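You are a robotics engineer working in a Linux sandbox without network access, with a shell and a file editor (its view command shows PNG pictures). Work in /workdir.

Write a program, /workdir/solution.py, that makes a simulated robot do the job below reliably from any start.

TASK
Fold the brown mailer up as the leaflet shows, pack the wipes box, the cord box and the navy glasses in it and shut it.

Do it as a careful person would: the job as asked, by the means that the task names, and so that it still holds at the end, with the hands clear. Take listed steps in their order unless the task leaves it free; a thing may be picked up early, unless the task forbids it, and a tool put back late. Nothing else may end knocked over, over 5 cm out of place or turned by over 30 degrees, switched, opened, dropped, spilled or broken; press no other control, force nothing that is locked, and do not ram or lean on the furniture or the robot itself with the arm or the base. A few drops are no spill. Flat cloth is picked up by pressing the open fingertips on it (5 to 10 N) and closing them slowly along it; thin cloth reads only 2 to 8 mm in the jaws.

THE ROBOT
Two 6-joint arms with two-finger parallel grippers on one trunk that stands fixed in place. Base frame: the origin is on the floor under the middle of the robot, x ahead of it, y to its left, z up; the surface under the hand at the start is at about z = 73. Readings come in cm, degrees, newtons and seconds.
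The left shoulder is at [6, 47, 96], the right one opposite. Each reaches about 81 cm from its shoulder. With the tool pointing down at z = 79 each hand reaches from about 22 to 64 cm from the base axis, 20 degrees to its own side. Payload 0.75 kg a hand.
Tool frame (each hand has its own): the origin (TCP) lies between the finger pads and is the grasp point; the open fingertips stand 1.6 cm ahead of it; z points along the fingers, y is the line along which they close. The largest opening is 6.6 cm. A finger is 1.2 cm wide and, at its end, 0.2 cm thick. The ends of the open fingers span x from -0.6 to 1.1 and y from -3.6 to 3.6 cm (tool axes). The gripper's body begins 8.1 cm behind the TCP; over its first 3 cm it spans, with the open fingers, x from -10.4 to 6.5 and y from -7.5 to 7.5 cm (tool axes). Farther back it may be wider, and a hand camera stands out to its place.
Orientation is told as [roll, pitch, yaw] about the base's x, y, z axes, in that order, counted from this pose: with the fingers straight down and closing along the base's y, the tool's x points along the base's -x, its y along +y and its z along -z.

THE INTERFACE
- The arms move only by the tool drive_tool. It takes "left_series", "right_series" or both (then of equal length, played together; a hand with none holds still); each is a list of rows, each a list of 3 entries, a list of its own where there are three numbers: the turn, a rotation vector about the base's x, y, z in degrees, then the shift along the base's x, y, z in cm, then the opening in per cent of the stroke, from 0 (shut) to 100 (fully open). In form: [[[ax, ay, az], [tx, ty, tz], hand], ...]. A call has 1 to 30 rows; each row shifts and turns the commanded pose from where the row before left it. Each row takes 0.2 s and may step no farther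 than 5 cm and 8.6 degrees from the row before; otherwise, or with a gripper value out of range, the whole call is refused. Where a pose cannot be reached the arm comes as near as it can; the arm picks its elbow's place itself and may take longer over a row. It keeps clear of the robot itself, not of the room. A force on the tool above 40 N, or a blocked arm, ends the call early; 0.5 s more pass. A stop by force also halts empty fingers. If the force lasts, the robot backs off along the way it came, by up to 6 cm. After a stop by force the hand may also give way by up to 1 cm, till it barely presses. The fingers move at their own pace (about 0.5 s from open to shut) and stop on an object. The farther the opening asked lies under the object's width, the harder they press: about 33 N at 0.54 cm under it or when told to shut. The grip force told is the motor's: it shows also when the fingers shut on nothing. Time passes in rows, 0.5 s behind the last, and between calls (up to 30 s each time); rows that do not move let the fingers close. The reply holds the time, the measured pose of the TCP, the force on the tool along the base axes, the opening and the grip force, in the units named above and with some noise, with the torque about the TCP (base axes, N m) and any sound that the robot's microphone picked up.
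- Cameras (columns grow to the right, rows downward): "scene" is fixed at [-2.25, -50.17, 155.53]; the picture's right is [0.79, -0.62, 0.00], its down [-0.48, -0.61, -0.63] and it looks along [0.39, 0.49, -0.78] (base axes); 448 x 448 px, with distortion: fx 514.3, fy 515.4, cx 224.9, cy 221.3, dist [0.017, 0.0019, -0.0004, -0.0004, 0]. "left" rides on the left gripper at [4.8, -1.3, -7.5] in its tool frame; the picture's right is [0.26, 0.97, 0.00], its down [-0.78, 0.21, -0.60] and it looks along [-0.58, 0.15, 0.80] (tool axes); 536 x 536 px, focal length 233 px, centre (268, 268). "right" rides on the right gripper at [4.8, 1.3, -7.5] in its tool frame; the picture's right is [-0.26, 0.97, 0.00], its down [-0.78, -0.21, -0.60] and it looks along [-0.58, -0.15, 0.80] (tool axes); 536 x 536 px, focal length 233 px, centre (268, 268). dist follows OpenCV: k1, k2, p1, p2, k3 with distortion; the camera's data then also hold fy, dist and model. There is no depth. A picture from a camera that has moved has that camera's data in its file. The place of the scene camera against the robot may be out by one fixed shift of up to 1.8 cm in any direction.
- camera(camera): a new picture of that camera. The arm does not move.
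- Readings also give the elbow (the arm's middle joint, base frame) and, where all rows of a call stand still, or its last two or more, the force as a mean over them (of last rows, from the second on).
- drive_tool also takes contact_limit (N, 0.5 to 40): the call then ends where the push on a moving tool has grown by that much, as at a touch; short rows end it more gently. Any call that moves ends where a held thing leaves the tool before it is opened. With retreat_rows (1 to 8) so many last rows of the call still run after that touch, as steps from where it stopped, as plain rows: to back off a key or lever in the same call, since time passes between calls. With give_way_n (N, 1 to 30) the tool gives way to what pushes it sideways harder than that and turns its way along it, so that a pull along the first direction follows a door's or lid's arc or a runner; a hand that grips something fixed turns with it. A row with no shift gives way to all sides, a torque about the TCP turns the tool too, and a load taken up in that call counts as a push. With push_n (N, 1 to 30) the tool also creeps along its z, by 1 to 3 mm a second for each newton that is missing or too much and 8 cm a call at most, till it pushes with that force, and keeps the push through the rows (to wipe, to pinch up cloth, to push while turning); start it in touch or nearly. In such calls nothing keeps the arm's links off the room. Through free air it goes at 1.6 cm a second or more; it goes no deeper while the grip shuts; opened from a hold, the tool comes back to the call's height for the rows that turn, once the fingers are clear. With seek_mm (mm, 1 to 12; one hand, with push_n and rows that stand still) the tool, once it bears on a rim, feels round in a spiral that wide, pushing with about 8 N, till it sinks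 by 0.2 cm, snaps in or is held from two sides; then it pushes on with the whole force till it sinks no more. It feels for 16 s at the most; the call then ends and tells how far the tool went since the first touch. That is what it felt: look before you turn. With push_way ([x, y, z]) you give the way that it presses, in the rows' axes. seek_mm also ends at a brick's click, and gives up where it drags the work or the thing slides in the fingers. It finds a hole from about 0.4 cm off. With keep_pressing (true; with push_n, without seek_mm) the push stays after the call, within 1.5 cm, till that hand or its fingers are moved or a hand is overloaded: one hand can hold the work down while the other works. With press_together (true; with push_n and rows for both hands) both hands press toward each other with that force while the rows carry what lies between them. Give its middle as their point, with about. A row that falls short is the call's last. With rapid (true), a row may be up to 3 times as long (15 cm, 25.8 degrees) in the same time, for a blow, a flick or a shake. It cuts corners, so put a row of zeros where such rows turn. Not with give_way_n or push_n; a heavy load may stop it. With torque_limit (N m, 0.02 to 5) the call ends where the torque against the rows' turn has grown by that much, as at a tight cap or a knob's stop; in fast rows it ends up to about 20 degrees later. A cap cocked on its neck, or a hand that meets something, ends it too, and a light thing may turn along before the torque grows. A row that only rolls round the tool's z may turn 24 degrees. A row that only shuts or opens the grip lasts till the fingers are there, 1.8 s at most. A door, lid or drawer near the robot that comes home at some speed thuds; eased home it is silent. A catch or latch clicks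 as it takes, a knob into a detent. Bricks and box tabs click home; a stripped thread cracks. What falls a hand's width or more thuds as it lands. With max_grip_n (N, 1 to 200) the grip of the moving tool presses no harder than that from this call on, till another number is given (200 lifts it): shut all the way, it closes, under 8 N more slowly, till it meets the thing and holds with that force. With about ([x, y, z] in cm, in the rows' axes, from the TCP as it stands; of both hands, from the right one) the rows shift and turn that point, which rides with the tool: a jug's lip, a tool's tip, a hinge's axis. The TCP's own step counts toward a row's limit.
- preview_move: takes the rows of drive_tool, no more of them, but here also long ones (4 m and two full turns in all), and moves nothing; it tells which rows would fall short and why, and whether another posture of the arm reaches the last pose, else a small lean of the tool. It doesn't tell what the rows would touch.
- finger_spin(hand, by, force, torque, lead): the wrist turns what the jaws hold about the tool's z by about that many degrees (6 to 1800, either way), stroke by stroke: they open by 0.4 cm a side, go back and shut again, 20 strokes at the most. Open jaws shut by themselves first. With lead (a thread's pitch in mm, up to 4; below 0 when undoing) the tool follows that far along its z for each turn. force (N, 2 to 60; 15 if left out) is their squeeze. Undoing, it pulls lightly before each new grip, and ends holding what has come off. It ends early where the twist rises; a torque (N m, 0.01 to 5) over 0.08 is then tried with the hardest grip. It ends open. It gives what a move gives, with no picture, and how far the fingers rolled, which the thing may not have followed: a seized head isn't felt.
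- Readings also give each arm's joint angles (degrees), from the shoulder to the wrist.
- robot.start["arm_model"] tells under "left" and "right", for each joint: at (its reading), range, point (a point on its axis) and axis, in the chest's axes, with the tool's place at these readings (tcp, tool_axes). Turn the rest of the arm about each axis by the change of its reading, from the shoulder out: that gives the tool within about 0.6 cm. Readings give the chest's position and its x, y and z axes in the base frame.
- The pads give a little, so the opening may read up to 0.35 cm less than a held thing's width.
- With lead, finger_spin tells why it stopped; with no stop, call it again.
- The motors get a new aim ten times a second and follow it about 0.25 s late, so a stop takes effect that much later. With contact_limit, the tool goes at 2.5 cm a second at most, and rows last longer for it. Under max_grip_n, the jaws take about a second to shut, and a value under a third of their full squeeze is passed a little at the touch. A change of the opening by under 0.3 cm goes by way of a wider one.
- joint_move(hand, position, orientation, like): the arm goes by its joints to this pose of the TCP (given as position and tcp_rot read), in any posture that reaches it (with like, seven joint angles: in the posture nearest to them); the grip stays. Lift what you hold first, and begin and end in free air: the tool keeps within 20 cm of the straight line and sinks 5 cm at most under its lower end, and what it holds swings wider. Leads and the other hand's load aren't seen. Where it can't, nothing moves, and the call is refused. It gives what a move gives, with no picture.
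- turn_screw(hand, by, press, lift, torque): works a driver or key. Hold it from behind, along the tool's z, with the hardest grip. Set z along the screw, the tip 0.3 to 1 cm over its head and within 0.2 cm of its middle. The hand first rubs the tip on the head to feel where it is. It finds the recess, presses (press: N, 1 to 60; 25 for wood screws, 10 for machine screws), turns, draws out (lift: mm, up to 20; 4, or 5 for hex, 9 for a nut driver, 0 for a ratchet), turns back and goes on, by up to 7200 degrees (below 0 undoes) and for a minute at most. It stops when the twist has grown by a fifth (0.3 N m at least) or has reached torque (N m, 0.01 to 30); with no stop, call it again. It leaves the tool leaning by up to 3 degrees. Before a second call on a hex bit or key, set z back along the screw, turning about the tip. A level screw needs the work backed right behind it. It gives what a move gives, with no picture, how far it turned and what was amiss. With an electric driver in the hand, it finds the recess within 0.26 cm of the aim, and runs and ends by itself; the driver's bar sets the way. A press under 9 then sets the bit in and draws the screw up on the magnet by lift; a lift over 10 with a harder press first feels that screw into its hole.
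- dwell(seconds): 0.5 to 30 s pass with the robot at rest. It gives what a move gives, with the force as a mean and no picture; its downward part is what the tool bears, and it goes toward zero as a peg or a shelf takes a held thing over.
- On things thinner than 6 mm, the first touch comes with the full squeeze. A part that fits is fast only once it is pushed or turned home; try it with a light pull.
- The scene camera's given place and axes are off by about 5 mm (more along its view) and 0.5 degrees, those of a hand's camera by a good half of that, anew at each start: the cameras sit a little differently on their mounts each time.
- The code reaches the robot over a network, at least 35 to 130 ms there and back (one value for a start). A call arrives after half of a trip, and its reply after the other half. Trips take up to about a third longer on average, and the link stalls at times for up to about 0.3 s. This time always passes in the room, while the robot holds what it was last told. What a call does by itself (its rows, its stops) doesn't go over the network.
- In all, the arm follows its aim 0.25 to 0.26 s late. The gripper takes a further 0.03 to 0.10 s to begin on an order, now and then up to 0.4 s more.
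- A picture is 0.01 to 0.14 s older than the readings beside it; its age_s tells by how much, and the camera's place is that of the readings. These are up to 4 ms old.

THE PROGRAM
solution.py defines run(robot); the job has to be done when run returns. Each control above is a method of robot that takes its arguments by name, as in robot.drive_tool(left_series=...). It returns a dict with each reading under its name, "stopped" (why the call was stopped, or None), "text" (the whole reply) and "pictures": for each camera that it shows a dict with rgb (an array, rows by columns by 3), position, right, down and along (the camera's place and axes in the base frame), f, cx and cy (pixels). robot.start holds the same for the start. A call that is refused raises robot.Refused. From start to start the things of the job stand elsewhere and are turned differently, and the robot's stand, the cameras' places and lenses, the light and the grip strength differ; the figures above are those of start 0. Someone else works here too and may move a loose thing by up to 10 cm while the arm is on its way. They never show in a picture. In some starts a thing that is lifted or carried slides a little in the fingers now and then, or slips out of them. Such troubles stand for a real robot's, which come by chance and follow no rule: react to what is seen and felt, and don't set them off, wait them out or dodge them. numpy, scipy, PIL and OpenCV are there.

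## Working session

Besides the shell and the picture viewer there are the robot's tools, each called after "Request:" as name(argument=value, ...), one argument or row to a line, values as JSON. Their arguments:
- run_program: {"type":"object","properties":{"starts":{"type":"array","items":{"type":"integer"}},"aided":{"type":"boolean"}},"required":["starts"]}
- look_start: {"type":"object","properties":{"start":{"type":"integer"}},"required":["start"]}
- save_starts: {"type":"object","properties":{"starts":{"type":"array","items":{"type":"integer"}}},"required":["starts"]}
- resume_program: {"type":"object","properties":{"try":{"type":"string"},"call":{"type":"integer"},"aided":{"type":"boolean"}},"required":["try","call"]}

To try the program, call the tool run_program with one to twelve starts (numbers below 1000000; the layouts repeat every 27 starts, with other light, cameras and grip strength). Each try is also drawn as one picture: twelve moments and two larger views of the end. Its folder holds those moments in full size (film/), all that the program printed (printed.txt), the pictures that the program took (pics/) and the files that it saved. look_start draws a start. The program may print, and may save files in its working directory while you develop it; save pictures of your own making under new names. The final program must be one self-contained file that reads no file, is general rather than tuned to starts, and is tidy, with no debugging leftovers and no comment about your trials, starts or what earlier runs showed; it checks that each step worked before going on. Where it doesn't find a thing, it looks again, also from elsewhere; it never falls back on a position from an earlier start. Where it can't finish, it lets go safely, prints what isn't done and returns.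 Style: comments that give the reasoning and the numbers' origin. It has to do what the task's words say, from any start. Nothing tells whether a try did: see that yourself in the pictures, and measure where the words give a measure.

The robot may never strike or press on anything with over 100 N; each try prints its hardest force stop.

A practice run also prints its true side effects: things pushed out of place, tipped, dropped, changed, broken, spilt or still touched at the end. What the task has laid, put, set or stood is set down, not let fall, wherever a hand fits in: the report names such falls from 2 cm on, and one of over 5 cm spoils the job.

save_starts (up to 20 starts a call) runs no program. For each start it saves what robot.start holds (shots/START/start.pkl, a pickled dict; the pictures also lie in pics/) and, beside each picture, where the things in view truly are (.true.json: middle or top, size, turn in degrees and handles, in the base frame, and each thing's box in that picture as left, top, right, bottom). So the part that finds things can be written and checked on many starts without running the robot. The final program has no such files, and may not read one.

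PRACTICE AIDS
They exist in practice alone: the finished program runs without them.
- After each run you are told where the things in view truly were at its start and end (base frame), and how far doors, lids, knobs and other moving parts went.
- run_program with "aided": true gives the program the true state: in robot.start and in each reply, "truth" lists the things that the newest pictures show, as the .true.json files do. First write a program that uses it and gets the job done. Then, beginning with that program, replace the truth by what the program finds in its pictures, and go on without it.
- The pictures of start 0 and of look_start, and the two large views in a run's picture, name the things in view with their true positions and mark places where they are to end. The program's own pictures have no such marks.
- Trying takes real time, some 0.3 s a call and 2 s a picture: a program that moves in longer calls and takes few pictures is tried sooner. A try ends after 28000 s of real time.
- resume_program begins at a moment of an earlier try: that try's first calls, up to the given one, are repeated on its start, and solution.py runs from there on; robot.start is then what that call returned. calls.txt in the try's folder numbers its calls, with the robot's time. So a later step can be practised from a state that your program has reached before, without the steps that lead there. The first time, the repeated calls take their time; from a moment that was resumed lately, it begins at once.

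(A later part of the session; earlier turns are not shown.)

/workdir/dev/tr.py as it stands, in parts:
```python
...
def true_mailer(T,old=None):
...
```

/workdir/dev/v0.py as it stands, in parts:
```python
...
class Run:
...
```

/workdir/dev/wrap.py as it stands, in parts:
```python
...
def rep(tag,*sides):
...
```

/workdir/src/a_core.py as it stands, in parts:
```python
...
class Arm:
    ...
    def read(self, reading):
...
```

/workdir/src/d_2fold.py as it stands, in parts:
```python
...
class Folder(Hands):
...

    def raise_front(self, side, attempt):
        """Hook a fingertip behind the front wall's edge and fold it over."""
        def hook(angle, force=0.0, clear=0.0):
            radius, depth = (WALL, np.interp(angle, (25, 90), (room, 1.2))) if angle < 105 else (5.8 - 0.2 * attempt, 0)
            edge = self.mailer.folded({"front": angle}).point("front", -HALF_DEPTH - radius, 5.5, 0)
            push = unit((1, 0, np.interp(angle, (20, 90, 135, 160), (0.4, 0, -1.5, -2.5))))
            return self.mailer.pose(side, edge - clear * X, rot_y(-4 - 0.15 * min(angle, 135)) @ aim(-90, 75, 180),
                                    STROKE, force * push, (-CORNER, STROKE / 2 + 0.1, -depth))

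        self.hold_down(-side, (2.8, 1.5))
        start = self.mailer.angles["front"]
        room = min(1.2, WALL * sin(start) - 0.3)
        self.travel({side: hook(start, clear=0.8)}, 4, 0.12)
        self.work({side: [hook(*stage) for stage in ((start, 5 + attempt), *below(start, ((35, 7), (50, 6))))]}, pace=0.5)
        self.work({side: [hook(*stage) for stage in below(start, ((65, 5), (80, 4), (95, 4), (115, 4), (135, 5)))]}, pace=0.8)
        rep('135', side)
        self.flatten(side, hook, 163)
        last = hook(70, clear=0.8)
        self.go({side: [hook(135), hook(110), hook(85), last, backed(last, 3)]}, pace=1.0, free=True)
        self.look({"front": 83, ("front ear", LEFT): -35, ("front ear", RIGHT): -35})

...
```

```bash
cd /workdir && cat mk r dev/wrap.py dev/e52.py; cat dev/tr.py; ./r 72_2 raise_side 50
```

```text
#!/bin/bash
# mk eNN [RUN_START CALL]
cat src/[a-y]_*.py dev/tr.py dev/wrap.py dev/$1.py > solution.py
if [ -n "$2" ]; then python3 - "$2" "$3" >> solution.py <<'Q'
import sys,pickle,glob,base64,zlib
r=(sys.argv[1]+'_*').split('_'); n=int(sys.argv[2])
S=pickle.load(open(glob.glob('runs/%03d_start%s/states.pkl'%(int(r[0]),r[1]))[0],'rb'))
print(f'N0={n}\nSTATE={base64.b64encode(S[n])!r}' if n in S else f'N0={n}')
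if n not in S: print('NO STATE',sorted(S),file=sys.stderr)
Q
fi
python3 -c "compile(open('solution.py').read(),'s','exec')"
#!/bin/bash
# r RUN_START [from-regex] [lines]
f=$(ls runs/$(printf %03d ${1%_*})_start${1#*_}/rep.txt)
sed -n "/${2:-.}/,\$p" $f | grep -v 'look: |$' | head -${3:-30} | cut -c1-${4:-170}

# ================= dev only =================
import pickle, base64, zlib, traceback, time
np.set_printoptions(precision=2,suppress=True,linewidth=200)
class Spy:
    def __init__(s,robot,n0=0):
        s.r=robot; s.start=robot.start; s.Refused=robot.Refused; s.n=n0; s.log=[]; s.seen={}; s.true=None; s.shown=None; s.note(robot.start,'start'); s.job=None; s.states={}
        s.lines=[]; s.looks=[]; s.frame=None; s.t=0; s.steps=[]
    def note(s,r,kind):
        s.cur={q['name']:q for q in r.get('truth') or []}; s.seen.update(s.cur)
        if 'brown mailer' in s.cur or s.true: s.true=true_mailer(s.cur,s.true)
        d=dict(r,kind=kind,n=s.n); d['pictures']={k:{**p,'rgb':None} for k,p in (r.get('pictures') or {}).items()}; s.log.append(d); return d
    def __getattr__(s,name):
        f=getattr(s.r,name)
        def g(**kw):
            r=f(**kw); s.n+=1; d=s.note(r,name); s.t=r.get('time_s',s.t)
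            if s.job: d['goal']={k:tuple(a.goal) for k,a in s.job.arms.items()}
            if name!='camera':
                ex=[l[:170] for l in r['text'].split('\n') if not l.startswith(('left_','right_','chest','time_s')) and 'joints allow' not in l and 'stops so far' not in l]
                if ex: s.lines.append(f'  # {s.n} {ex}')
            return r
        return g
    def mine(s,c,yaw):
        t,m=s.frame; return rot_z(m[2]-t[2])@(vec(*c[:2],73)-vec(*t[:2],73))+vec(*m[:2],73),yaw+m[2]-t[2]
    def truth(s):
        if not s.true or not s.frame: return None
        c,y=s.mine(s.true.centre,s.true.yaw); return Mailer(*c[:2],y,s.true.angles)
    def save(s):
        pickle.dump(s.log,open('log.pkl','wb')); pickle.dump(s.states,open('states.pkl','wb')); pickle.dump((s.frame,s.looks),open('looks.pkl','wb')); open('rep.txt','w').write('\n'.join(s.lines)+'\n')
SPY=None
def flat(m): return m and (*m.centre[:2],m.yaw,dict(m.angles))
def snap():
    j=SPY.job
    SPY.states[SPY.n]=zlib.compress(pickle.dumps(({k:{**a.__dict__,'goal':tuple(a.goal)} for k,a in j.arms.items()},flat(j.mailer),flat(SPY.true),SPY.frame,j.ground and j.ground.__dict__,
        {t.name:tuple(p) for t,p in j.places.items()},{k:v for k,v in j.__dict__.items() if k not in('rig','arms','mailer','ground','places','seen','source')})))
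def restore(j):
    if 'STATE' not in globals(): return False
    A,M,T,SPY.frame,G,P,O=pickle.loads(zlib.decompress(base64.b64decode(STATE)))
    for k in A: j.arms[k].__dict__.update(A[k]); j.arms[k].goal=Pose(*j.arms[k].goal)
    j.mailer=j.seen=Mailer(*M); j.__dict__.update(O); j.places={t:Place(*P[t.name]) for t in THINGS if t.name in P}
    if T: SPY.true=true_mailer(SPY.cur,Mailer(*T))
    if G: j.ground=Ground.__new__(Ground); j.ground.__dict__.update(G)
    return True
def rep(tag,*sides):
    tag=re.sub(r"Thing\(name=|, size.*?\)\)|, array\(\[\[(.|\n)*\]\].*\)(?=\))|np.float64|array",'',tag)
    m=SPY.job.mailer or Mailer(0,0,0); c,M=m.centre,m.axes; o=f'{SPY.n} {tag}:'
    if tag[:2] in('==','!!'): o=f'{SPY.n} {tag} t{SPY.t:.0f}'; SPY.steps.append(tag)
    snap()
    for k in sides:
        a=SPY.job.arms[k]; p=a.pose()
        o+=f" {a.name[0]} p{((p.tip-c)@M).round(1)} e{((p.tip-a.goal.tip)@M).round(1)} F{(a.force@M).round().astype(int)} g{a.opening}"
    t=SPY.truth()
    if t:
        tilt=SPY.seen['brown mailer']['tilt']; s=SPY.shown; x=show(t,s)
        if s and np.linalg.norm(s.centre-t.centre)<.15 and abs(s.yaw-t.yaw)<.8: x=x[x.index(')')+1:]; t=Mailer(*s.centre[:2],s.yaw,t.angles)
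        o+=' | '+x+(f' tilt{tilt}' if tilt else '')
        SPY.shown=t.folded({n:a for n,a in s.angles.items() if abs(a-t.angles[n])<=1.5}) if s else t
    SPY.lines.append(' '.join(o.split()).replace('[ ','['))
def DEV(l): SPY.lines.append(f"cal {len(l['traces'])} {len(l['agreeing'])}")
def DEV_FRAME(job):
    if SPY.true: SPY.frame=flat(SPY.true)[:3],flat(job.mailer)[:3]
    rep('calibrated')
def DEV_ROUTE(l):
    if l['least']>5: SPY.lines.append(f"  route risk {l['least']:.0f} {NAME[l['side']]}")
def DEV_THING(thing,place):
    o=f'{thing.name} at {place.foot[:2]} {place.yaw:.0f}'
    if thing.name in SPY.seen and SPY.frame:
        q=SPY.seen[thing.name]; c,y=SPY.mine(q['centre'],q['yaw']); o+=f' err {(place.foot-c)[:2]} {wrap(place.yaw-y,180):.0f}'
    SPY.lines.append(f'  {SPY.n} {o}')
_view=Hands.view
def view(self,side):
    v=_view(self,side); v.n=SPY.n; return v
Hands.view=view
_track=globals().get('track'); CHEAT=False
def track(views,expected,before,*a,**k):
    t=SPY.truth(); t0=time.time(); m=t if CHEAT else _track(views,expected,before,*a,**k)
    SPY.looks.append(dict(n=SPY.n,views=[v.n for v in views],expected=flat(expected),before=flat(before),true=flat(t),found=flat(m),step=SPY.steps[-1:],a=a,k=k,tilt=SPY.seen.get('brown mailer',{}).get('tilt')))
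    if CHEAT or not m: rep('look')
    elif t: rep(f'look fit{FIT[0]:.2f} err({(m.centre-t.centre)[0]:.1f},{(m.centre-t.centre)[1]:.1f},{m.yaw-t.yaw:.0f}) '+' '.join(f'{SHORT[n]}{m.angles[n]-t.angles[n]:+.0f}' for n in CREASES if abs(m.angles[n]-t.angles[n])>4))
    else: rep(f'look fit{FIT[0]:.2f} '+show(m,before))
    return m
def run(robot):
    global SPY
    SPY=Spy(robot,globals().get('N0',0)); job=SPY.job=Job(SPY); t0=time.time(); end='END'
    try: main(job,restore(job))
    except Trouble as e: end='ABORT '+str(e)
    except Exception: end='CRASH '+traceback.format_exc()[-300:]
    rep(end); SPY.save()
    print(end,f'{SPY.t:.0f}s real {time.time()-t0:.0f}s;',' '.join(x[3:] for x in SPY.steps if not x.endswith(' 0')).replace('an arm was stopped','!')[:300])
FIT=[0]
def DEV_TRACK(l): FIT[0]=l['fit']
_survey=Job.survey
def survey(job):
    v=_survey(job); DEV_FRAME(job); return v
Job.survey=survey
def main(job,resumed):
    job.do()
CREASES=list(PANELS)[1:]
TN={'front':'front wall','back':'back wall','lid':'lid','tuck':'tuck flap'}
for s_ in SIDES: TN.update({(k,s_):NAME[s_]+' '+v for k,v in{'back ear':'back ear','front ear':'front ear','outer':'outer wall','top':'wall top','inner':'inner wall','wing':'lid wing'}.items()})
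def true_mailer(T,old=None):
    ang=dict(old.angles) if old else {}
    ang.update({k:T['brown mailer '+v]['now'] for k,v in TN.items() if 'brown mailer '+v in T})
    if 'brown mailer' not in T: return old.folded(ang)
    q=T['brown mailer']; yaw=wrap(q['yaw']+90); c=vec(*q['centre'][:2]); ys=[yaw]; cs=[c]
    for k in('front','back',('outer',1),('outer',-1)):
        t=T.get('brown mailer '+TN[k])
        if t:
            o=PANELS[k].out*PANELS[k].at; d=vec(*t['pivot'][:2])-c; cs.append(c+d-(rot_z(yaw)@o)[:2])
            if k[0]=='outer': ys.append(yaw+wrap(atan2(d[1],d[0])-atan2(o[1],o[0])-yaw))
    return Mailer(*np.mean(cs,0),np.mean(ys),ang)
SHORT={n:n[0] if isinstance(n,str) else ''.join(w[0] for w in n[0].split())+NAME[n[1]][0].upper() for n in CREASES}
def show(m,old=None): return f'M({m.centre[0]:.1f},{m.centre[1]:.1f},{m.yaw:.1f}) '+' '.join(f"{SHORT[n]}={a:.0f}" for n,a in m.angles.items() if abs(a-(old.angles[n] if old else 0))>1.5)
243 == raise_side(1,) 0 t514 |
249 65: l p[-0.7 5. 7.4] e[-0.2 -0.3 -0.2] F[1 -1 13] g6.47 | beL=100 feL=101 oL=92 tL=72 iL=60
255 look fit0.83 err(-0.1,-0.1,-0) tL+8 iL-9 beR-4: | beL=76 feL=85 oL=37 tL=30 iL=24
255 == roll_side(1,) 0 t541 |
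259 86: l p[-1.4 10.1 7.3] e[0.1 -0.1 0.2] F[-2 2 1] g3.86 | beL=88 feL=88 oL=86 tL=45 iL=31
260 5.5: l p[-1.1 9. 5.3] e[-0.1 -0.1 -0. ] F[-1 1 3] g3.89 | oL=88 tL=70 iL=52
261 1.3: l p[-0.2 8.4 1.5] e[-0.2 -0.5 0.2] F[-1 0 2] g3.67 | tL=68 iL=85
  # 262 ['stopped in row 9 (left hand): the held thing left the tool; the commanded pose is now the measured one']
  # 263 ['stopped in row 1 (left hand): the held thing left the tool; the commanded pose is now the measured one']
  # 264 ['stopped in row 1 (left hand): the held thing left the tool; the commanded pose is now the measured one']
265 pinched: l p[-0. 9.9 2. ] e[0. 0.2 0.1] F[0 -5 -2] g1.37 | M(38.3,4.1,1.9) beL=90 oL=90 tL=58 iL=120
266 slid: l p[-0.3 9.8 0.5] e[-0.6 0.1 -0.2] F[-3 0 4] g1.34 |
273 look fit0.82 err(-0.0,-0.2,-1) beL+11 feL+5 tL-32 iL+27 beR-4: | beL=77 feL=85 oL=50 tL=39 iL=69
273 == roll_side(1,) 1 t576 |
277 86: l p[-2. 8.1 7.9] e[0.1 0.2 -0.1] F[-1 3 0] g6.58 | M(38.2,3.9,1.9) beL=89 feL=89 oL=88
280 5.5: l p[-0.9 9.1 5.4] e[0.1 0. 0. ] F[-2 4 8] g3.78 | M(40.4,3.1,-17.8) f=79 beL=76 feL=85 oL=51 iL=66
  # 281 ['stopped in row 7 (left hand): the force on the tool passed its limit at 44 N (the readings are from after the stop); the commanded pose is now the measured one'
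281 !! halted t616 l p[0.7 8.4 5.6] e[0. 0. 0.] F[0 -1 0] g3.89 r p[0.5 -4.3 0.3] e[0. 0. 0.] F[-1 -2 5] g0.0 | M(40.5,3.0,-18.2) f=84
282 1.3: l p[0.7 8.5 5.6] e[0. 0. -0.] F[1 0 0] g3.56 |
282 pinched: l p[0.7 8.5 5.6] e[0. 0. -0.] F[1 0 0] g3.56 |
282 slid: l p[0.7 8.5 5.6] e[0. 0. -0.] F[1 0 0] g3.56 |
288 look fit0.81 err(-0.1,-0.3,-0) beL+12 tL-35 iL+29 beR-4: | M(40.6,3.2,-18.1) f=82
288 == roll_side(1,) 2 t626 |
292 !! an arm was stopped t660 l p[1.7 5.3 6.1] e[2. -1. 4.2] F[-13 6 33] g0.0 r p[0.3 -14.3 2.8] e[0. 0. 0.] F[0 -2 0] g0.0 | M(42.7,1.9,-18.0) beL=166 feL=88 oL=81 tL=2
  route risk 7 left
  # 298 ['left hand out of reach, approached as far as the arm can: row 26 (row 26: joint 2 at its end (1 is at the shoulder); short by 0.5 cm and 5.0 degrees)']
298 !! an arm was stopped t677 l p[9.3 21.8 15.6] e[0. 0. 0.] F[1 1 0] g6.33 r p[12.1 -20.6 15.4] e[0.2 0.1 0.3] F[-1 -1 0] g6.58 | beL=88 feL=85 oL=51 tL=39 iL=69
  route risk 8 left
  # 301 ['left hand out of reach, approached as far as the arm can: row 22 (row 22: joint 2 at its end (1 is at the shoulder); short by 0.4 cm and 0.0 degrees)']
301 !! an arm was stopped t685 l p[8.6 21.3 15.5] e[0. 0. 0.] F[-4 -1 0] g6.61 r p[11.9 -20.8 15.2] e[0. -0. -0.] F[0 0 1] g6.58 |
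301 ABORT the step 'roll side' failed 4 times: |
```

```bash
cd /workdir && for s in 4 7 10 13 17 24; do echo "--- $s"; ./r 72_$s raise_side 16 | grep -v 'held thing'; done; echo; echo "--- 71_8"; ./r 71_8 raise_side 70 | grep -v 'held thing'
```

```text
--- 4
231 == raise_side(1,) 0 t498 |
236 65: l p[-0.1 5.1 7.6] e[0.4 -0.2 0.1] F[-1 0 13] g6.5 | f=80 b=80 beL=97 feL=98 oL=91 tL=76 iL=58
242 look fit0.83 err(-0.1,0.0,-0) tL+8 iL-8: | beL=77 feL=81 oL=37 tL=30 iL=23
242 == roll_side(1,) 0 t524 |
245 86: l p[-1.5 10.1 7.2] e[0. -0. 0.1] F[-1 2 0] g3.94 | beL=88 feL=88 oL=83 tL=49 iL=32
246 5.5: l p[-1.3 9. 5.2] e[-0.3 -0.1 -0.2] F[-1 1 3] g3.84 | oL=88 tL=75 iL=54
247 1.3: l p[-0.2 8.4 1.4] e[-0.2 -0.5 0.1] F[-2 1 2] g3.65 | tL=69 iL=87
249 pinched: l p[-0.4 9.4 1.8] e[-0.4 -0.3 -0.1] F[-1 -4 -2] g1.6 | M(37.6,0.6,1.6) beL=90 feL=90 oL=90 tL=63 iL=112
250 slid: l p[-0.6 9.3 0.5] e[-0.8 -0.4 -0.2] F[-4 4 13] g1.28 | tL=60 iL=118
257 look fit0.82 err(-0.0,-0.1,0) beL+11 feL+9 oL-10 tL-36 iL+29: | M(37.5,0.5,1.7) beL=77 feL=81 oL=59 tL=41 iL=67
257 == roll_side(1,) 1 t556 |
262 86: l p[-2.1 8.1 8. ] e[0.1 0.2 -0. ] F[-1 2 1] g6.37 | f=78 beL=88 feL=88 oL=85
265 5.5: l p[-0.9 9.4 5.4] e[0.1 0.3 0.1] F[-1 4 6] g3.87 | M(39.6,-0.5,-19.3) b=78 beL=77 feL=81 oL=51 iL=63
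  # 266 ['stopped in row 8 (left hand): the force on the tool passed its limit at 43 N (the readings are from after the stop); the commanded pose is now the measured one'
266 !! halted t595 l p[0.9 8.4 5.5] e[0. 0. 0.] F[0 -1 -1] g3.62 r p[0.3 -4.1 0.4] e[0. 0. 0.] F[-1 -2 4] g0.0 | f=83 oL=49
--- 7
246 == raise_side(1,) 0 t552 |
252 65: l p[-0.5 5.2 7.4] e[0. -0.1 -0.1] F[-1 1 12] g6.42 | beL=96 feL=94 oL=90 tL=73 iL=61
258 look fit0.78 err(0.0,0.1,-0) tL+9 iL-10: | beL=78 feL=83 oL=36 tL=28 iL=23
258 == roll_side(1,) 0 t578 |
262 86: l p[-1.3 10.3 7.5] e[0.3 0.1 0.3] F[-2 2 1] g3.88 | f=79 b=78 beL=86 feL=87 oL=80 tL=45 iL=33
263 5.5: l p[-1. 9. 5.3] e[-0. -0.1 -0. ] F[-1 1 2] g3.91 | beL=89 feL=89 oL=87 tL=72 iL=51
264 1.3: l p[-0. 8.5 1.7] e[-0.1 -0.4 0.4] F[-1 1 2] g3.69 | oL=89 tL=68 iL=87
265 pinched: l p[-0.1 9.5 1.9] e[-0. -0.2 0. ] F[-1 -6 -1] g1.48 | tL=63 iL=113
266 slid: l p[-0.4 9.6 0.3] e[-0.7 -0.1 -0.4] F[-5 2 11] g1.33 | oL=90 tL=59 iL=119
273 look fit0.80 err(-0.0,-0.0,-0) beL+11 feL+6 oL-6 tL-34 iL+28: | beL=78 feL=83 oL=55 tL=39 iL=68
273 == roll_side(1,) 1 t613 |
278 86: l p[-1.9 8. 8. ] e[0.3 0.1 -0.1] F[-1 2 0] g6.57 | beL=89 feL=89 oL=87 iL=66
281 5.5: l p[-1. 9.3 5.4] e[-0. 0.2 0. ] F[-1 3 6] g3.76 | M(40.3,-0.7,-18.2) beL=78 feL=83 oL=51 iL=63
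  # 282 ['stopped in row 7 (left hand): the force on the tool passed its limit at 43 N (the readings are from after the stop); the commanded pose is now the measured one'
282 !! halted t652 l p[0.5 8.6 5.6] e[0. 0. 0.] F[0 -1 0] g3.72 r p[0.8 -3.8 0.4] e[0. 0. 0.] F[0 -1 4] g0.0 | f=84
283 1.3: l p[0.5 8.7 5.5] e[0. 0.1 -0. ] F[0 0 0] g3.42 | M(40.4,-0.7,-19.1) f=81
--- 10
253 == raise_side(1,) 0 t535 |
258 65: l p[-0.3 5. 7.8] e[0.2 -0.3 0.2] F[-2 2 15] g6.48 | f=80 beL=103 feL=104 oL=93 tL=75 iL=46
264 look fit0.83 err(-0.1,0.0,-0) tL+5 iL-5: | beL=76 feL=81 oL=37 tL=31 iL=17
264 == roll_side(1,) 0 t562 |
268 86: l p[-1.5 10.5 7.4] e[0.1 0.2 0.1] F[-2 2 2] g3.88 | b=78 beL=87 feL=87 oL=82 tL=50 iL=25
269 5.5: l p[-1.1 9.1 5.4] e[-0.1 0. -0. ] F[-1 1 4] g3.88 | beL=89 oL=87 tL=76 iL=49
270 1.3: l p[-0.1 8.8 1.4] e[-0.1 -0.1 0.1] F[-1 0 2] g3.69 | feL=89 tL=69 iL=90
271 pinched: l p[-0.2 9.6 2. ] e[-0.1 -0.1 0.1] F[0 -8 -4] g1.49 | oL=90 tL=65 iL=112
272 slid: l p[-0.5 9.7 0.4] e[-0.7 -0. -0.2] F[-6 2 15] g1.33 | tL=61 iL=119
279 look fit0.81 err(-0.1,-0.2,0) beL+11 feL+7 oL-6 tL-35 iL+29: | beL=77 feL=81 oL=55 tL=41 iL=67
279 == roll_side(1,) 1 t594 |
285 86: l p[-1.8 8.1 7.9] e[0.4 0.2 -0.1] F[-1 3 1] g6.6 | beL=88 feL=88 oL=85 iL=66
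288 5.5: l p[-1.3 8.1 6.8] e[-0.3 -1. 1.4] F[-12 7 27] g3.84 | M(38.1,5.7,1.2) beL=106 feL=108 oL=53 tL=54 iL=64
  # 289 ['stopped in row 4 (left hand): the force on the tool passed its limit at 44 N (the readings are from after the stop); the commanded pose is now the measured one'
289 !! halted t634 l p[-1.3 7.1 6.7] e[0. 0. 0.] F[-1 2 5] g3.69 r p[-0. -2.9 0.4] e[0. 0. 0.] F[-1 -3 5] g0.0 | f=83 b=84 beL=136 feL=138 oL=62 tL=53
290 1.3: l p[-1.3 7.1 6.7] e[-0. -0. 0.] F[-1 2 5] g3.69 |
--- 13
252 == raise_side(-1,) 0 t547 |
258 65: r p[-0.3 -5.2 7.6] e[0.2 0.1 0.1] F[0 0 13] g6.51 | f=81 beR=96 feR=95 oR=91 tR=77 iR=58
264 look fit0.82 err(-0.0,-0.2,-0) tR+8 iR-9: | beR=78 feR=82 oR=37 tR=30 iR=22
264 == roll_side(-1,) 0 t574 |
267 86: r p[-1.5 -10.3 7.3] e[0. -0.1 0.1] F[-1 -3 2] g3.95 | beR=87 feR=88 oR=82 tR=48 iR=32
268 5.5: r p[-1.2 -9.1 5.2] e[-0.3 0. -0.2] F[-2 -2 3] g3.85 | oR=88 tR=76 iR=52
269 1.3: r p[-0. -8.6 1.4] e[-0.1 0.3 0.1] F[-2 -1 1] g3.67 | beR=89 feR=89 tR=72 iR=86
270 pinched: r p[-0.2 -9.8 1.7] e[-0.2 -0.1 -0.1] F[-1 4 -2] g1.4 | oR=90 tR=67 iR=113
271 slid: r p[-0.5 -9.6 0.4] e[-0.8 0.1 -0.3] F[-6 -4 14] g1.26 | tR=63 iR=116
278 look fit0.83 err(-0.0,-0.2,0) beR+10 feR+6 oR-7 tR-33 iR+27: | beR=78 feR=82 oR=57 tR=42 iR=67
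278 == roll_side(-1,) 1 t607 |
283 86: r p[-2. -8. 7.9] e[0.2 -0.2 -0.1] F[-2 -3 0] g6.37 | beR=88 feR=88 oR=86 iR=65
286 5.5: r p[-0.9 -9.3 5.5] e[0.1 -0.2 0.1] F[-1 -4 6] g3.85 | M(40.9,-0.2,16.6) beR=78 feR=82 oR=50 iR=62
  # 287 ['stopped in row 7 (right hand): the force on the tool passed its limit at 42 N (the readings are from after the stop); the commanded pose is now the measured one
287 !! halted t650 l p[0.8 4. 0.5] e[0. 0. 0.] F[-3 4 7] g0.0 r p[0.7 -8.9 5.6] e[0. 0. 0.] F[0 -1 4] g3.95 | M(41.0,-0.0,17.5) f=93 feR=88 oR=48 tR=39
288 1.3: r p[0.7 -8.9 5.6] e[-0. 0. 0.] F[0 -1 1] g3.85 | M(40.8,0.1,18.5) f=82 feR=82
--- 17
251 == raise_side(1,) 0 t515 |
255 65: l p[-0.4 5.2 7.6] e[0.1 -0.1 0.1] F[0 1 14] g6.48 | beL=98 feL=97 oL=91 tL=76 iL=57
261 look fit0.80 err(-0.0,0.0,-0) tL+8 iL-9: | beL=77 feL=84 oL=37 tL=29 iL=22
261 == roll_side(1,) 0 t541 |
265 86: l p[-1.5 10.1 7.3] e[0.1 -0.1 0. ] F[-1 3 1] g3.89 | f=80 b=79 beL=88 feL=88 oL=83 tL=48 iL=31
266 5.5: l p[-1.2 9. 5.2] e[-0.2 -0.1 -0.1] F[-2 1 3] g3.92 | oL=88 tL=75 iL=52
267 1.3: l p[0. 8.6 1.4] e[-0.1 -0.3 0.1] F[-2 1 2] g3.6 | tL=71 iL=87
268 pinched: l p[-0.1 9.8 1.7] e[-0. 0.1 -0.2] F[0 -4 -3] g1.48 | M(37.7,3.1,2.0) beL=90 feL=90 oL=90 tL=68 iL=112
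269 slid: l p[-0.3 9.6 0.5] e[-0.6 -0.1 -0.2] F[-7 3 16] g1.3 | tL=63 iL=116
276 look fit0.80 err(-0.0,-0.1,-0) beL+11 feL+5 oL-9 tL-35 iL+29: | beL=78 feL=84 oL=58 tL=41 iL=66
276 == roll_side(1,) 1 t574 |
281 86: l p[-2. 8.2 8. ] e[0.2 0.3 -0.1] F[-1 3 0] g6.59 | beL=88 feL=88 oL=85 iL=64
284 5.5: l p[-0.7 9.4 5.5] e[0.2 0.3 0.2] F[-1 5 8] g3.78 | M(39.7,2.5,-15.6) f=82 beL=78 feL=84 oL=51 iL=61
  # 285 ['stopped in row 6 (left hand): the force on the tool passed its limit at 42 N (the readings are from after the stop); the commanded pose is now the measured one'
285 !! halted t614 l p[0.6 8.9 5.7] e[0. 0. 0.] F[0 1 4] g3.67 r p[0.8 -3.8 0.4] e[0. 0. 0.] F[-3 -2 6] g0.0 | M(39.9,2.3,-16.6) f=93 feL=88 oL=53
286 1.3: l p[0.6 8.9 5.7] e[-0. -0. 0.] F[-1 1 5] g3.67 |
--- 24
289 == raise_side(1,) 0 t614 |
295 65: l p[-0.7 5. 7.3] e[-0.2 -0.2 -0.2] F[0 0 10] g6.48 | beL=96 feL=93 oL=90 tL=73 iL=60
301 look fit0.80 err(-0.0,0.0,0) tL+8 iL-9: | beL=79 feL=84 oL=37 tL=31 iL=23
301 == roll_side(1,) 0 t640 |
305 86: l p[-1.5 10.3 7. ] e[0. 0.2 -0.1] F[-2 3 2] g3.89 | f=80 beL=88 feL=88 oL=83 tL=50 iL=34
306 5.5: l p[-1.2 9.2 5.1] e[-0.2 0.1 -0.3] F[-1 1 3] g3.92 | oL=88 tL=74 iL=55
307 1.3: l p[-0.1 8.8 1.2] e[-0.2 -0.1 -0.1] F[-2 1 2] g3.67 | tL=69 iL=90
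308 pinched: l p[-0.2 9.8 1.6] e[-0.1 0.1 -0.2] F[-1 -5 -2] g1.54 | beL=90 feL=90 oL=90 tL=66 iL=113
309 slid: l p[-0.6 9.7 0.4] e[-0.8 -0. -0.3] F[-8 3 15] g1.32 | tL=62 iL=118
316 look fit0.83 err(-0.0,-0.0,-0) beL+9 feL+5 tL-35 iL+31: | beL=79 feL=84 oL=50 tL=41 iL=65
316 == roll_side(1,) 1 t674 |
322 86: l p[-1.8 7.8 7.9] e[0.4 -0. -0.1] F[-2 3 1] g6.59 | beL=89 feL=89 oL=89
325 5.5: l p[-1.6 7.3 6.9] e[-0.6 -1.8 1.5] F[-11 4 23] g3.89 | beL=106 feL=106 oL=62 tL=43 iL=72
  # 326 ['stopped in row 7 (left hand): the force on the tool passed its limit at 42 N (the readings are from after the stop); the commanded pose is now the measured one'
326 !! halted t716 l p[-1. 5.4 6.6] e[0. 0. 0.] F[0 0 5] g4.08 r p[-0.2 -2.9 0.5] e[0. 0. 0.] F[2 0 2] g0.0 | f=89 b=89 beL=149 feL=146 oL=74 tL=46 iL=68
327 1.3: l p[-1. 5.4 6.6] e[0. 0. 0.] F[0 0 5] g4.08 | beL=145 feL=142

--- 71_8
257 == raise_side(1,) 0 t512 |
263 65: l p[-0.7 4.7 8.3] e[-0.2 -0.2 -0.3] F[-1 1 6] g6.51 | b=79 beL=90 feL=90 oL=90 tL=63 iL=47
269 look: | beL=76 feL=86 oL=39 tL=26 iL=18
269 == roll_side(1,) 0 t535 |
272 86: l p[-1.5 10.3 7.6] e[0.1 -0.1 0.2] F[-2 2 1] g3.86 | beL=89 feL=89 oL=88 tL=36 iL=22
273 5.5: l p[-1.1 8.9 5.4] e[-0.1 -0.2 0. ] F[-2 1 4] g3.89 | oL=90 tL=59 iL=64
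274 1.3: l p[0. 8.4 1.6] e[-0.1 -0.5 0.3] F[-2 1 3] g3.7 | oL=88 tL=71 iL=83
275 pinched: l p[-0.1 9.7 1.5] e[-0.1 0.2 -0.3] F[2 -10 0] g0.86 | M(38.3,1.2,-0.0) tL=68 iL=112
276 slid: l p[0.1 9.7 0.3] e[-0.1 0.2 -0.3] F[-6 6 16] g0.88 | oL=90 tL=65 iL=115
284 look: | beL=79 feL=86 oL=51 tL=38 iL=68
284 == roll_side(1,) 1 t567 |
287 86: l p[-1.1 9.9 6.1] e[0. -0.2 0.4] F[-3 2 5] g3.89 | b=84 beL=129 oL=75 tL=42 iL=71
288 5.5: l p[-1.3 8.8 5.5] e[-0.3 -0.3 0.1] F[-2 1 6] g3.91 | b=86 beL=104 feL=89 oL=84 tL=38 iL=82
289 1.3: l p[-0. 8.7 1.4] e[-0.1 -0.2 0.1] F[-3 1 2] g3.7 | b=88 beL=89 oL=88 tL=56 iL=102
290 pinched: l p[-0.4 9.9 1.3] e[-0.3 0.4 -0.5] F[1 -12 -1] g0.84 | M(38.0,1.6,0.7) oL=90 tL=60 iL=119
291 slid: l p[-0.1 9.9 0.3] e[-0.4 0.5 -0.3] F[-6 7 18] g0.9 | tL=74 iL=106
299 look: | b=84 beL=82 feL=86 oL=51 tL=40 iL=70
299 == roll_side(1,) 2 t597 |
302 86: l p[-1. 9.9 5.9] e[0.1 -0.3 0.4] F[-2 3 5] g3.89 | b=89 beL=128 oL=73 tL=44 iL=72
303 5.5: l p[-1.2 8.8 5.4] e[-0.2 -0.3 0. ] F[-3 2 5] g3.91 | beL=89 feL=101 oL=83 tL=41 iL=82
304 1.3: l p[0. 8.7 1.4] e[-0. -0.2 0.1] F[0 2 1] g3.61 | feL=89 oL=88 tL=56 iL=102
305 pinched: l p[-0.3 9.8 1.3] e[-0.2 0.3 -0.5] F[1 -12 -2] g0.84 | M(37.7,1.9,1.8) oL=90 tL=61 iL=119
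306 slid: l p[-0. 9.8 0.4] e[-0.3 0.3 -0.2] F[-6 6 16] g0.88 | tL=69 iL=111
314 look: | l=-20 beL=85 feL=86 oL=52 tL=40 iL=71
314 == roll_side(1,) 3 t626 |
318 86: l p[-1. 10. 5.9] e[0.1 -0.2 0.4] F[-2 3 5] g3.89 | f=90 beL=87 feL=128 oL=71 iL=76
319 5.5: l p[-1.2 8.8 5.4] e[-0.3 -0.3 0. ] F[-2 1 6] g3.91 | f=88 feL=102 oL=82 iL=84
320 1.3: l p[-0. 8.6 1.3] e[-0.1 -0.3 0. ] F[-1 1 2] g3.59 | beL=89 feL=89 oL=88 tL=55 iL=102
321 pinched: l p[-0.4 9.9 1.2] e[-0.4 0.4 -0.6] F[1 -14 -7] g1.03 | M(37.4,2.2,2.9) oL=90 tL=61 iL=119
322 slid: l p[-0.2 9.9 0.4] e[-0.5 0.4 -0.2] F[-8 6 18] g0.88 | tL=73 iL=107
330 look: | tL=71
330 == seat_side(1,) 0 t656 |
335 dragged: l p[-0.2 7.7 7.4] e[-0.1 -0.1 0. ] F[-5 3 12] g0.0 r p[0.2 -16. 0.5] e[-0.1 0.1 0.1] F[1 5 7] g0.0 | M(38.4,0.9,-0.0) tL=76 iL=103
343 look: | tL=74 iL=105
345 held: r p[-0.2 -3.1 0.4] e[-0.1 0.1 0.1] F[0 -3 23] g0.0 | M(38.3,0.8,-0.4)
  # 352 ['heard: click']
352 top: l p[-1.4 9.2 6.6] e[-0.1 -0.1 -0.2] F[-2 1 13] g0.0 | tL=87 iL=93
358 == lift_side(-1,) 0 t716 |
362 held: l p[-0.1 3.2 0.3] e[0. -0. -0.] F[-2 2 23] g0.0 |
368 touch: r p[-2. -20.3 0.7] e[-0.2 -0.2 0.1] F[1 -1 11] g6.59 |
370 up: r p[-1.8 -17.5 4.1] e[-0.1 -0.1 0. ] F[-4 -10 7] g6.59 | tR=10 iR=42
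377 look: | tR=-0 iR=17
377 == raise_side(-1,) 0 t756 |
381 65: r p[-0.8 -4.9 7.9] e[-0.3 -0. -0.7] F[-2 -1 4] g6.55 | b=87 feR=89 oR=88 tR=84 iR=36
387 look: | feR=85 oR=37 tR=35 iR=16
387 == roll_side(-1,) 0 t779 |
391 86: r p[-1.3 -10. 7.4] e[0.2 0.1 0.2] F[-2 -2 0] g3.89 | M(38.4,0.8,-0.8) beR=89 feR=89 oR=86 tR=52 iR=20
392 5.5: r p[-1. -9. 5.2] e[-0. 0.1 -0.1] F[-2 -2 2] g3.91 | oR=90 tR=91 iR=32
393 1.3: r p[-0. -8.3 1.6] e[-0.1 0.6 0.3] F[-1 0 1] g3.57 | tR=98 iR=55
394 pinched: r p[0.1 -9.6 1.8] e[0.1 -0.2 0. ] F[2 8 -1] g0.86 | tR=70 iR=110
  # 395 ['heard: click']
395 slid: r p[0.3 -9.6 0.7] e[0. -0.1 0.1] F[-4 -4 15] g0.88 | tR=82 iR=98
403 == seat_side(-1,) 0 t810 |
406 top: r p[-1.2 -9.2 6.5] e[0.1 0.1 -0.3] F[0 1 11] g0.0 | tR=95 iR=85
418 == pack('wipes box',) 0 t836 |
  421 wipes box at [ 55.4 -20.2] 38 err [-0.08 -0.13] -2
  423 wipes box at [ 55.6 -20.2] 42 err [ 0.12 -0.13] 2
430 grip: r p[17.4 -21. 0.4] e[-0.1 -0.2 -0.1] F[-1 -1 0] g4.94 |
439 set: r p[0.2 -3.3 0.9] e[-0.1 -0.2 0. ] F[-1 -2 0] g4.94 |
451 == pack('cord box',) 0 t883 |
  454 cord box at [47.  27.6] 166 err [ 0.08 -0.03] 1
  456 cord box at [47.2 27.6] 166 err [ 0.28 -0.03] 1
460 grip: l p[8.2 26.9 0.3] e[-0.3 -0. -0.3] F[3 -1 -1] g4.43 |
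470 set: l p[0.3 3.4 0.7] e[-0. 0.3 -0.2] F[-1 2 1] g4.41 |
481 == pack('navy glasses',) 0 t928 |
  484 navy glasses at [ 40. -30.] 18 err [-0.08 -0.14] -1
  487 navy glasses at [ 39.8 -30. ] 18 err [-0.28 -0.14] -1
495 grip: r p[5. -29.7 1. ] e[0.1 0.1 0.1] F[-2 -1 1] g4.49 |
503 set: r p[0.2 -3.3 3. ] e[-0.2 -0.1 -0.1] F[-1 -1 5] g4.51 |
515 == crease_tuck(-1,) 0 t979 |
```

```bash
cd /workdir && ./r 72_20 . 40 220; cat dev/calls.py; ls runs | tail -30
```

```text
cal 15 15
25 calibrated: | M(32.7,3.9,30.4)
37 spot (3, 1) cost 1.2: |
37 == move_aside('navy glasses') 0 t51 |
  39 navy glasses at [ 31.2 -23.2] 32 err [0.06 0.01] 0
39 aside Place(foot=([31., -29., 73.]), yaw=2): |
  41 navy glasses at [ 31.  -23.2] 32 err [-0.14  0.01] 0
47 grip: r p[-11.9 -22.5 0.8] e[0. -0. -0.1] F[0 0 0] g3.73 |
47 !! the navy glasses was missed t66 l p[30. 16.5 17. ] e[-0.1 0.2 0.1] F[1 -1 0] g6.6 r p[-11.9 -22.5 0.8] e[0. -0. -0.1] F[0 0 0] g3.73 |
  # 53 ['right hand out of reach, approached as far as the arm can: row 1 (row 1: joint 2 at its end (1 is at the shoulder); short by 0.6 cm and 1.0 degrees)']
53 !! an arm was stopped t82 l p[13. 20.6 14.5] e[-0. -0. 0.] F[2 0 -1] g6.6 r p[9.6 -20.3 15.4] e[0. 0. 0.] F[-8 1 0] g6.6 |
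  route risk 10 right
  # 56 ['right hand out of reach, approached as far as the arm can: row 3 (row 3: joint 2 at its end (1 is at the shoulder); short by 0.6 cm and 1.0 degrees)']
56 !! an arm was stopped t86 l p[13.1 20.8 14. ] e[-0.2 0. -0. ] F[0 0 1] g6.6 r p[8.7 -19.4 13.5] e[0. 0. 0.] F[1 0 1] g6.6 |
  route risk 12 right
  # 60 ['right hand out of reach, approached as far as the arm can: row 1 (row 1: joint 2 at its end (1 is at the shoulder); short by 0.7 cm and 1.0 degrees)']
60 !! an arm was stopped t94 l p[13.3 20.6 14.1] e[0. -0. 0.] F[0 0 1] g6.6 r p[9.6 -20.2 15.4] e[0. 0. 0.] F[-7 1 2] g6.6 |
  route risk 10 right
  # 63 ['right hand out of reach, approached as far as the arm can: row 3 (row 3: joint 2 at its end (1 is at the shoulder); short by 0.6 cm and 1.0 degrees)']
63 !! an arm was stopped t98 l p[13.4 20.6 14.1] e[0.2 -0.1 0.1] F[1 0 0] g6.6 r p[9.2 -19.4 15.7] e[0. 0. 0.] F[-3 0 2] g6.6 |
63 ABORT the step 'move aside' failed 4 times: |
# calls.py RUN a b : per call truth + hand state
exec(open('/workdir/dev/v0.py').read())
R=Run(sys.argv[1]); a,b=int(sys.argv[2]),int(sys.argv[3]); t=None; old=None
for r in R.L:
    T={q['name']:q for q in r.get('truth') or []}
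    if 'brown mailer' in T or t: t=true_mailer(T,t)
    if a<=r['n']<=b and r['kind']!='camera':
        o=f"{r['n']} t{r['time_s']:.0f}"
        f0,f1=R.frame; c=rot_z(f1[2]-f0[2])@(t.centre-vec(*f0[:2],73))+vec(*f1[:2],73); m=Mailer(*c[:2],t.yaw+f1[2]-f0[2],t.angles)
        for k in SIDES:
            arm=Arm(k,r); arm.miscount=R.A[k]['miscount']; p=arm.pose()
            o+=f" {arm.name[0]}{((p.tip-m.centre)@m.axes).round(1)} F{(arm.force@m.axes).round().astype(int)}"
        print(' '.join((o+' '+show(m,old)+f" tilt{T.get('brown mailer',{}).get('tilt')}").split()).replace('[ ','[')); old=m
068_start24
068_start3
068_start6
069_start0
069_start11
069_start19
069_start24
069_start3
069_start6
070_start1
070_start11
070_start13
070_start21
070_start25
070_start3
070_start8
071_start1
071_start13
071_start21
071_start25
071_start3
071_start8
072_start10
072_start13
072_start17
072_start2
072_start20
072_start24
072_start4
072_start7
```

```bash
cd /workdir && cat > dev/walls.py <<'E'
exec(open('/workdir/dev/v0.py').read())
for name in sys.argv[1:]:
    R=Run(name); t=None; T={}
    for r in R.L:
        Q={q['name']:q for q in r.get('truth') or []}
        if 'brown mailer' in Q or t: t=true_mailer(Q,t)
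        T[r['n']]=t
    o=name; on=False
    for l in open(R.d+'/rep.txt') if hasattr(R,'d') else open('runs/%03d_start%s/rep.txt'%(int(name.split('_')[0]),name.split('_')[1])):
        m=re.match(r'(\d+) (== \w+\(.*?\)|[\w. -]+?(?=:)|look)',l)
        if not m: continue
        if 'raise_front' in l: on=True
        if 'roll_side' in l and ') 1 ' in l: break
        if on and not m[2].startswith(('look','held')):
            t=T[int(m[1])]; o+=f" {m[2].replace('== ','|').replace(' ','')}:{t.angles['front']:.0f}/{t.angles['back']:.0f}"
    print(o.replace("'",'')); print()
E
python3 dev/walls.py 72_2 72_4 72_7 72_13 72_24 71_8; cat dev/v0.py
```

```text
72_2 |raise_front(1,):12/26 135:134/26 flat12:161/26 |crease_back(1,):82/26 140:82/26 |press_back(1,):82/65 141:82/138 -52:81/142 flat12:81/150 flat24:81/152 flat30:81/157 |fold_ear(-1,back):81/89 dragged:81/89 160:81/78 |fold_ear(-1,front):81/78 160:77/78 |fold_ear(1,back):78/78 160:78/71 |fold_ear(1,front):78/71 160:66/71 |right_wall(1,front):66/71 pushed:93/71 |right_wall(1,back):82/71 pushed:82/93 |lift_side(1,):82/79 touch:82/79 up:82/79 |raise_side(1,):82/79 65:81/78 |roll_side(1,):81/78 86:81/78 5.5:81/78 1.3:81/78 pinched:81/78 slid:81/79

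72_4 |raise_front(1,):11/26 135:135/26 flat12:159/26 |crease_back(1,):81/26 140:81/26 |press_back(1,):81/65 141:81/138 -52:80/142 flat12:80/149 flat24:80/152 flat30:80/157 |fold_ear(-1,back):80/89 160:80/77 |fold_ear(-1,front):80/77 160:78/77 |fold_ear(1,back):78/77 160:78/72 |fold_ear(1,front):78/72 160:66/72 |right_wall(1,front):66/72 pushed:93/72 |right_wall(1,back):81/72 pushed:81/93 |lift_side(1,):81/84 touch:81/84 up:81/84 |raise_side(1,):81/84 65:80/80 |roll_side(1,):79/80 86:78/79 5.5:78/79 1.3:78/79 pinched:79/79 slid:79/79

72_7 |raise_front(1,):11/26 135:132/26 flat12:158/26 |crease_back(1,):81/26 140:81/25 |press_back(1,):81/64 141:81/139 -52:80/142 flat12:80/149 flat26:80/152 |fold_ear(-1,back):80/86 dragged:80/86 160:80/70 |fold_ear(-1,front):80/71 160:76/71 |fold_ear(1,back):76/71 160:76/69 |fold_ear(1,front):76/69 160:64/69 |right_wall(1,front):65/69 pushed:93/69 |right_wall(1,back):81/69 pushed:81/93 |lift_side(1,):81/80 touch:81/80 up:81/80 |raise_side(1,):81/80 65:80/78 |roll_side(1,):80/78 86:79/78 5.5:79/78 1.3:79/78 pinched:79/78 slid:80/79

72_13 |raise_front(-1,):11/26 135:133/26 flat12:160/26 |crease_back(-1,):82/26 140:82/26 |press_back(-1,):82/65 141:82/138 -52:81/142 flat12:81/149 flat23:81/152 flat30:81/156 |fold_ear(1,back):81/89 dragged:81/89 160:81/77 |fold_ear(1,front):81/78 160:77/78 |fold_ear(-1,back):77/78 160:77/70 |fold_ear(-1,front):77/70 160:66/70 |right_wall(-1,front):66/70 pushed:93/70 |right_wall(-1,back):82/70 pushed:82/93 |lift_side(-1,):82/80 touch:82/80 up:82/80 |raise_side(-1,):82/80 65:81/80 |roll_side(-1,):81/80 86:80/79 5.5:80/79 1.3:80/79 pinched:80/80 slid:80/80

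72_24 |raise_front(1,):12/25 135:134/25 flat12:160/25 |crease_back(1,):81/25 140:81/25 |press_back(1,):81/65 141:81/138 -52:81/139 flat12:80/146 flat24:80/149 flat30:80/152 |fold_ear(-1,back):80/86 dragged:80/86 160:80/72 |fold_ear(-1,front):80/72 160:76/72 |fold_ear(1,back):76/72 160:76/67 |fold_ear(1,front):76/67 160:66/67 |right_wall(1,front):66/67 pushed:93/67 |right_wall(1,back):82/67 pushed:82/93 |lift_side(1,):82/79 touch:82/79 up:82/79 |raise_side(1,):82/79 65:81/78 |roll_side(1,):81/78 86:80/78 5.5:80/78 1.3:80/78 pinched:80/79 slid:80/79

71_8 |raise_front(1,):11/25 135:133/25 flat12:156/25 flat28:161/25 |crease_back(1,):87/25 140:86/25 |press_back(1,):86/64 141:86/139 -52:85/144 flat12:85/150 flat23:85/154 flat30:81/161 |fold_ear(-1,back):80/90 dragged:80/90 160:80/95 |fold_ear(-1,back):80/90 160:80/79 |fold_ear(-1,front):80/79 160:79/79 |fold_ear(1,back):80/79 160:80/72 |fold_ear(1,front):80/72 160:69/72 pushed:93/72 pushed:87/93 |lift_side(1,):87/82 touch:87/82 up:87/82 |raise_side(1,):87/82 65:87/79 |roll_side(1,):87/80 86:87/78 5.5:87/79 1.3:87/79 pinched:87/79 slid:87/80

import sys,glob,pickle,zlib,os
exec(''.join(open(f).read() for f in sorted(glob.glob('/workdir/src/[a-c]_*.py'))))
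exec(open('/workdir/dev/tr.py').read())
np.set_printoptions(precision=2,suppress=True,linewidth=200)
from PIL import Image
def rundir(run): return sorted(glob.glob('/workdir/runs/%03d_start%s'%(int(str(run).split('_')[0]),(str(run)+'_*').split('_')[1])))[0]
def runs(n): return ['%d_%s'%(n,d.split('start')[1]) for d in sorted(glob.glob('/workdir/runs/%03d_start*'%n),key=lambda d:int(d.split('start')[1]))]
def load(run): return pickle.load(open(rundir(run)+'/log.pkl','rb'))
def grid(ims,cols):
    ims=list(ims)
    while len(ims)%cols: ims.append(ims[0]*0)
    return np.vstack([np.hstack(ims[i:i+cols]) for i in range(0,len(ims),cols)])
def save(im,n='a'): Image.fromarray(np.ascontiguousarray(np.clip(im,0,255).astype(np.uint8))).save(f'/workdir/out/{n}.png')
LOC={}
def DEV(l): LOC.update(l)
class Run:
    def __init__(s,run):
        s.name=run; s.d=rundir(run); s.L=load(run); S=pickle.load(open(s.d+'/states.pkl','rb')); s.S=S
        b=S[max(S)]; st=pickle.loads(b if b[0]==128 else zlib.decompress(b)); s.A=st[0]
        if os.path.exists(s.d+'/looks.pkl'): s.frame,s.looks=pickle.load(open(s.d+'/looks.pkl','rb'))
        s.cams=[r['n'] for r in s.L if r['kind']=='camera']; s.by={r['n']:r for r in s.L}
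        s.files=sorted(glob.glob(s.d+'/pics/*.png'),key=lambda f:int(os.path.basename(f).split('_')[0]))[-len(s.cams):]
        b=S[min(S)]
        if b[0]==128: M=pickle.loads(b)[1]; s.m=Mailer(*M['centre'][:2],M['yaw'])
        else: M=pickle.loads(zlib.decompress(b))[1]; s.m=M and Mailer(*M)
    def view(s,n):
        r=s.by[n]; name,p=next(iter(r['pictures'].items())); k=1 if name=='left' else -1
        last=next(s.by[i] for i in range(n,-1,-1) if s.by[i]['kind']!='camera'); arms={j:Arm(j,last) for j in SIDES}
        for j in SIDES:
            for a in('miscount','askew','grey'): setattr(arms[j],a,s.A[j][a])
        if p['rgb'] is None: p=dict(p,rgb=np.array(Image.open(s.files[s.cams.index(n)]))[...,:3])
        v=View(arms[k],p,arms[-k]); v.n=n; v.raw=p['rgb']; v.truth={q['name']:q for q in r.get('truth') or []}; return v
    def places(s,upto=40):
        T={}
        for r in s.L[:upto]: T.update({q['name']:q for q in r.get('truth') or []})
        T0={}
        for r in s.L[:24]: T0.update({q['name']:q for q in r.get('truth') or []})
        t=true_mailer(T0); R=rot_z(s.m.yaw-t.yaw)
        return {n:Place(R@(vec(*q['centre'][:2],73)-t.centre)+s.m.centre,q['yaw']+s.m.yaw-t.yaw) for n,q in T.items() if 'yaw' in q and 'centre' in q},T
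S66=['66_%d'%s for s in (0,3,4,6,9,10,11,13,17,20,24,26)]
```

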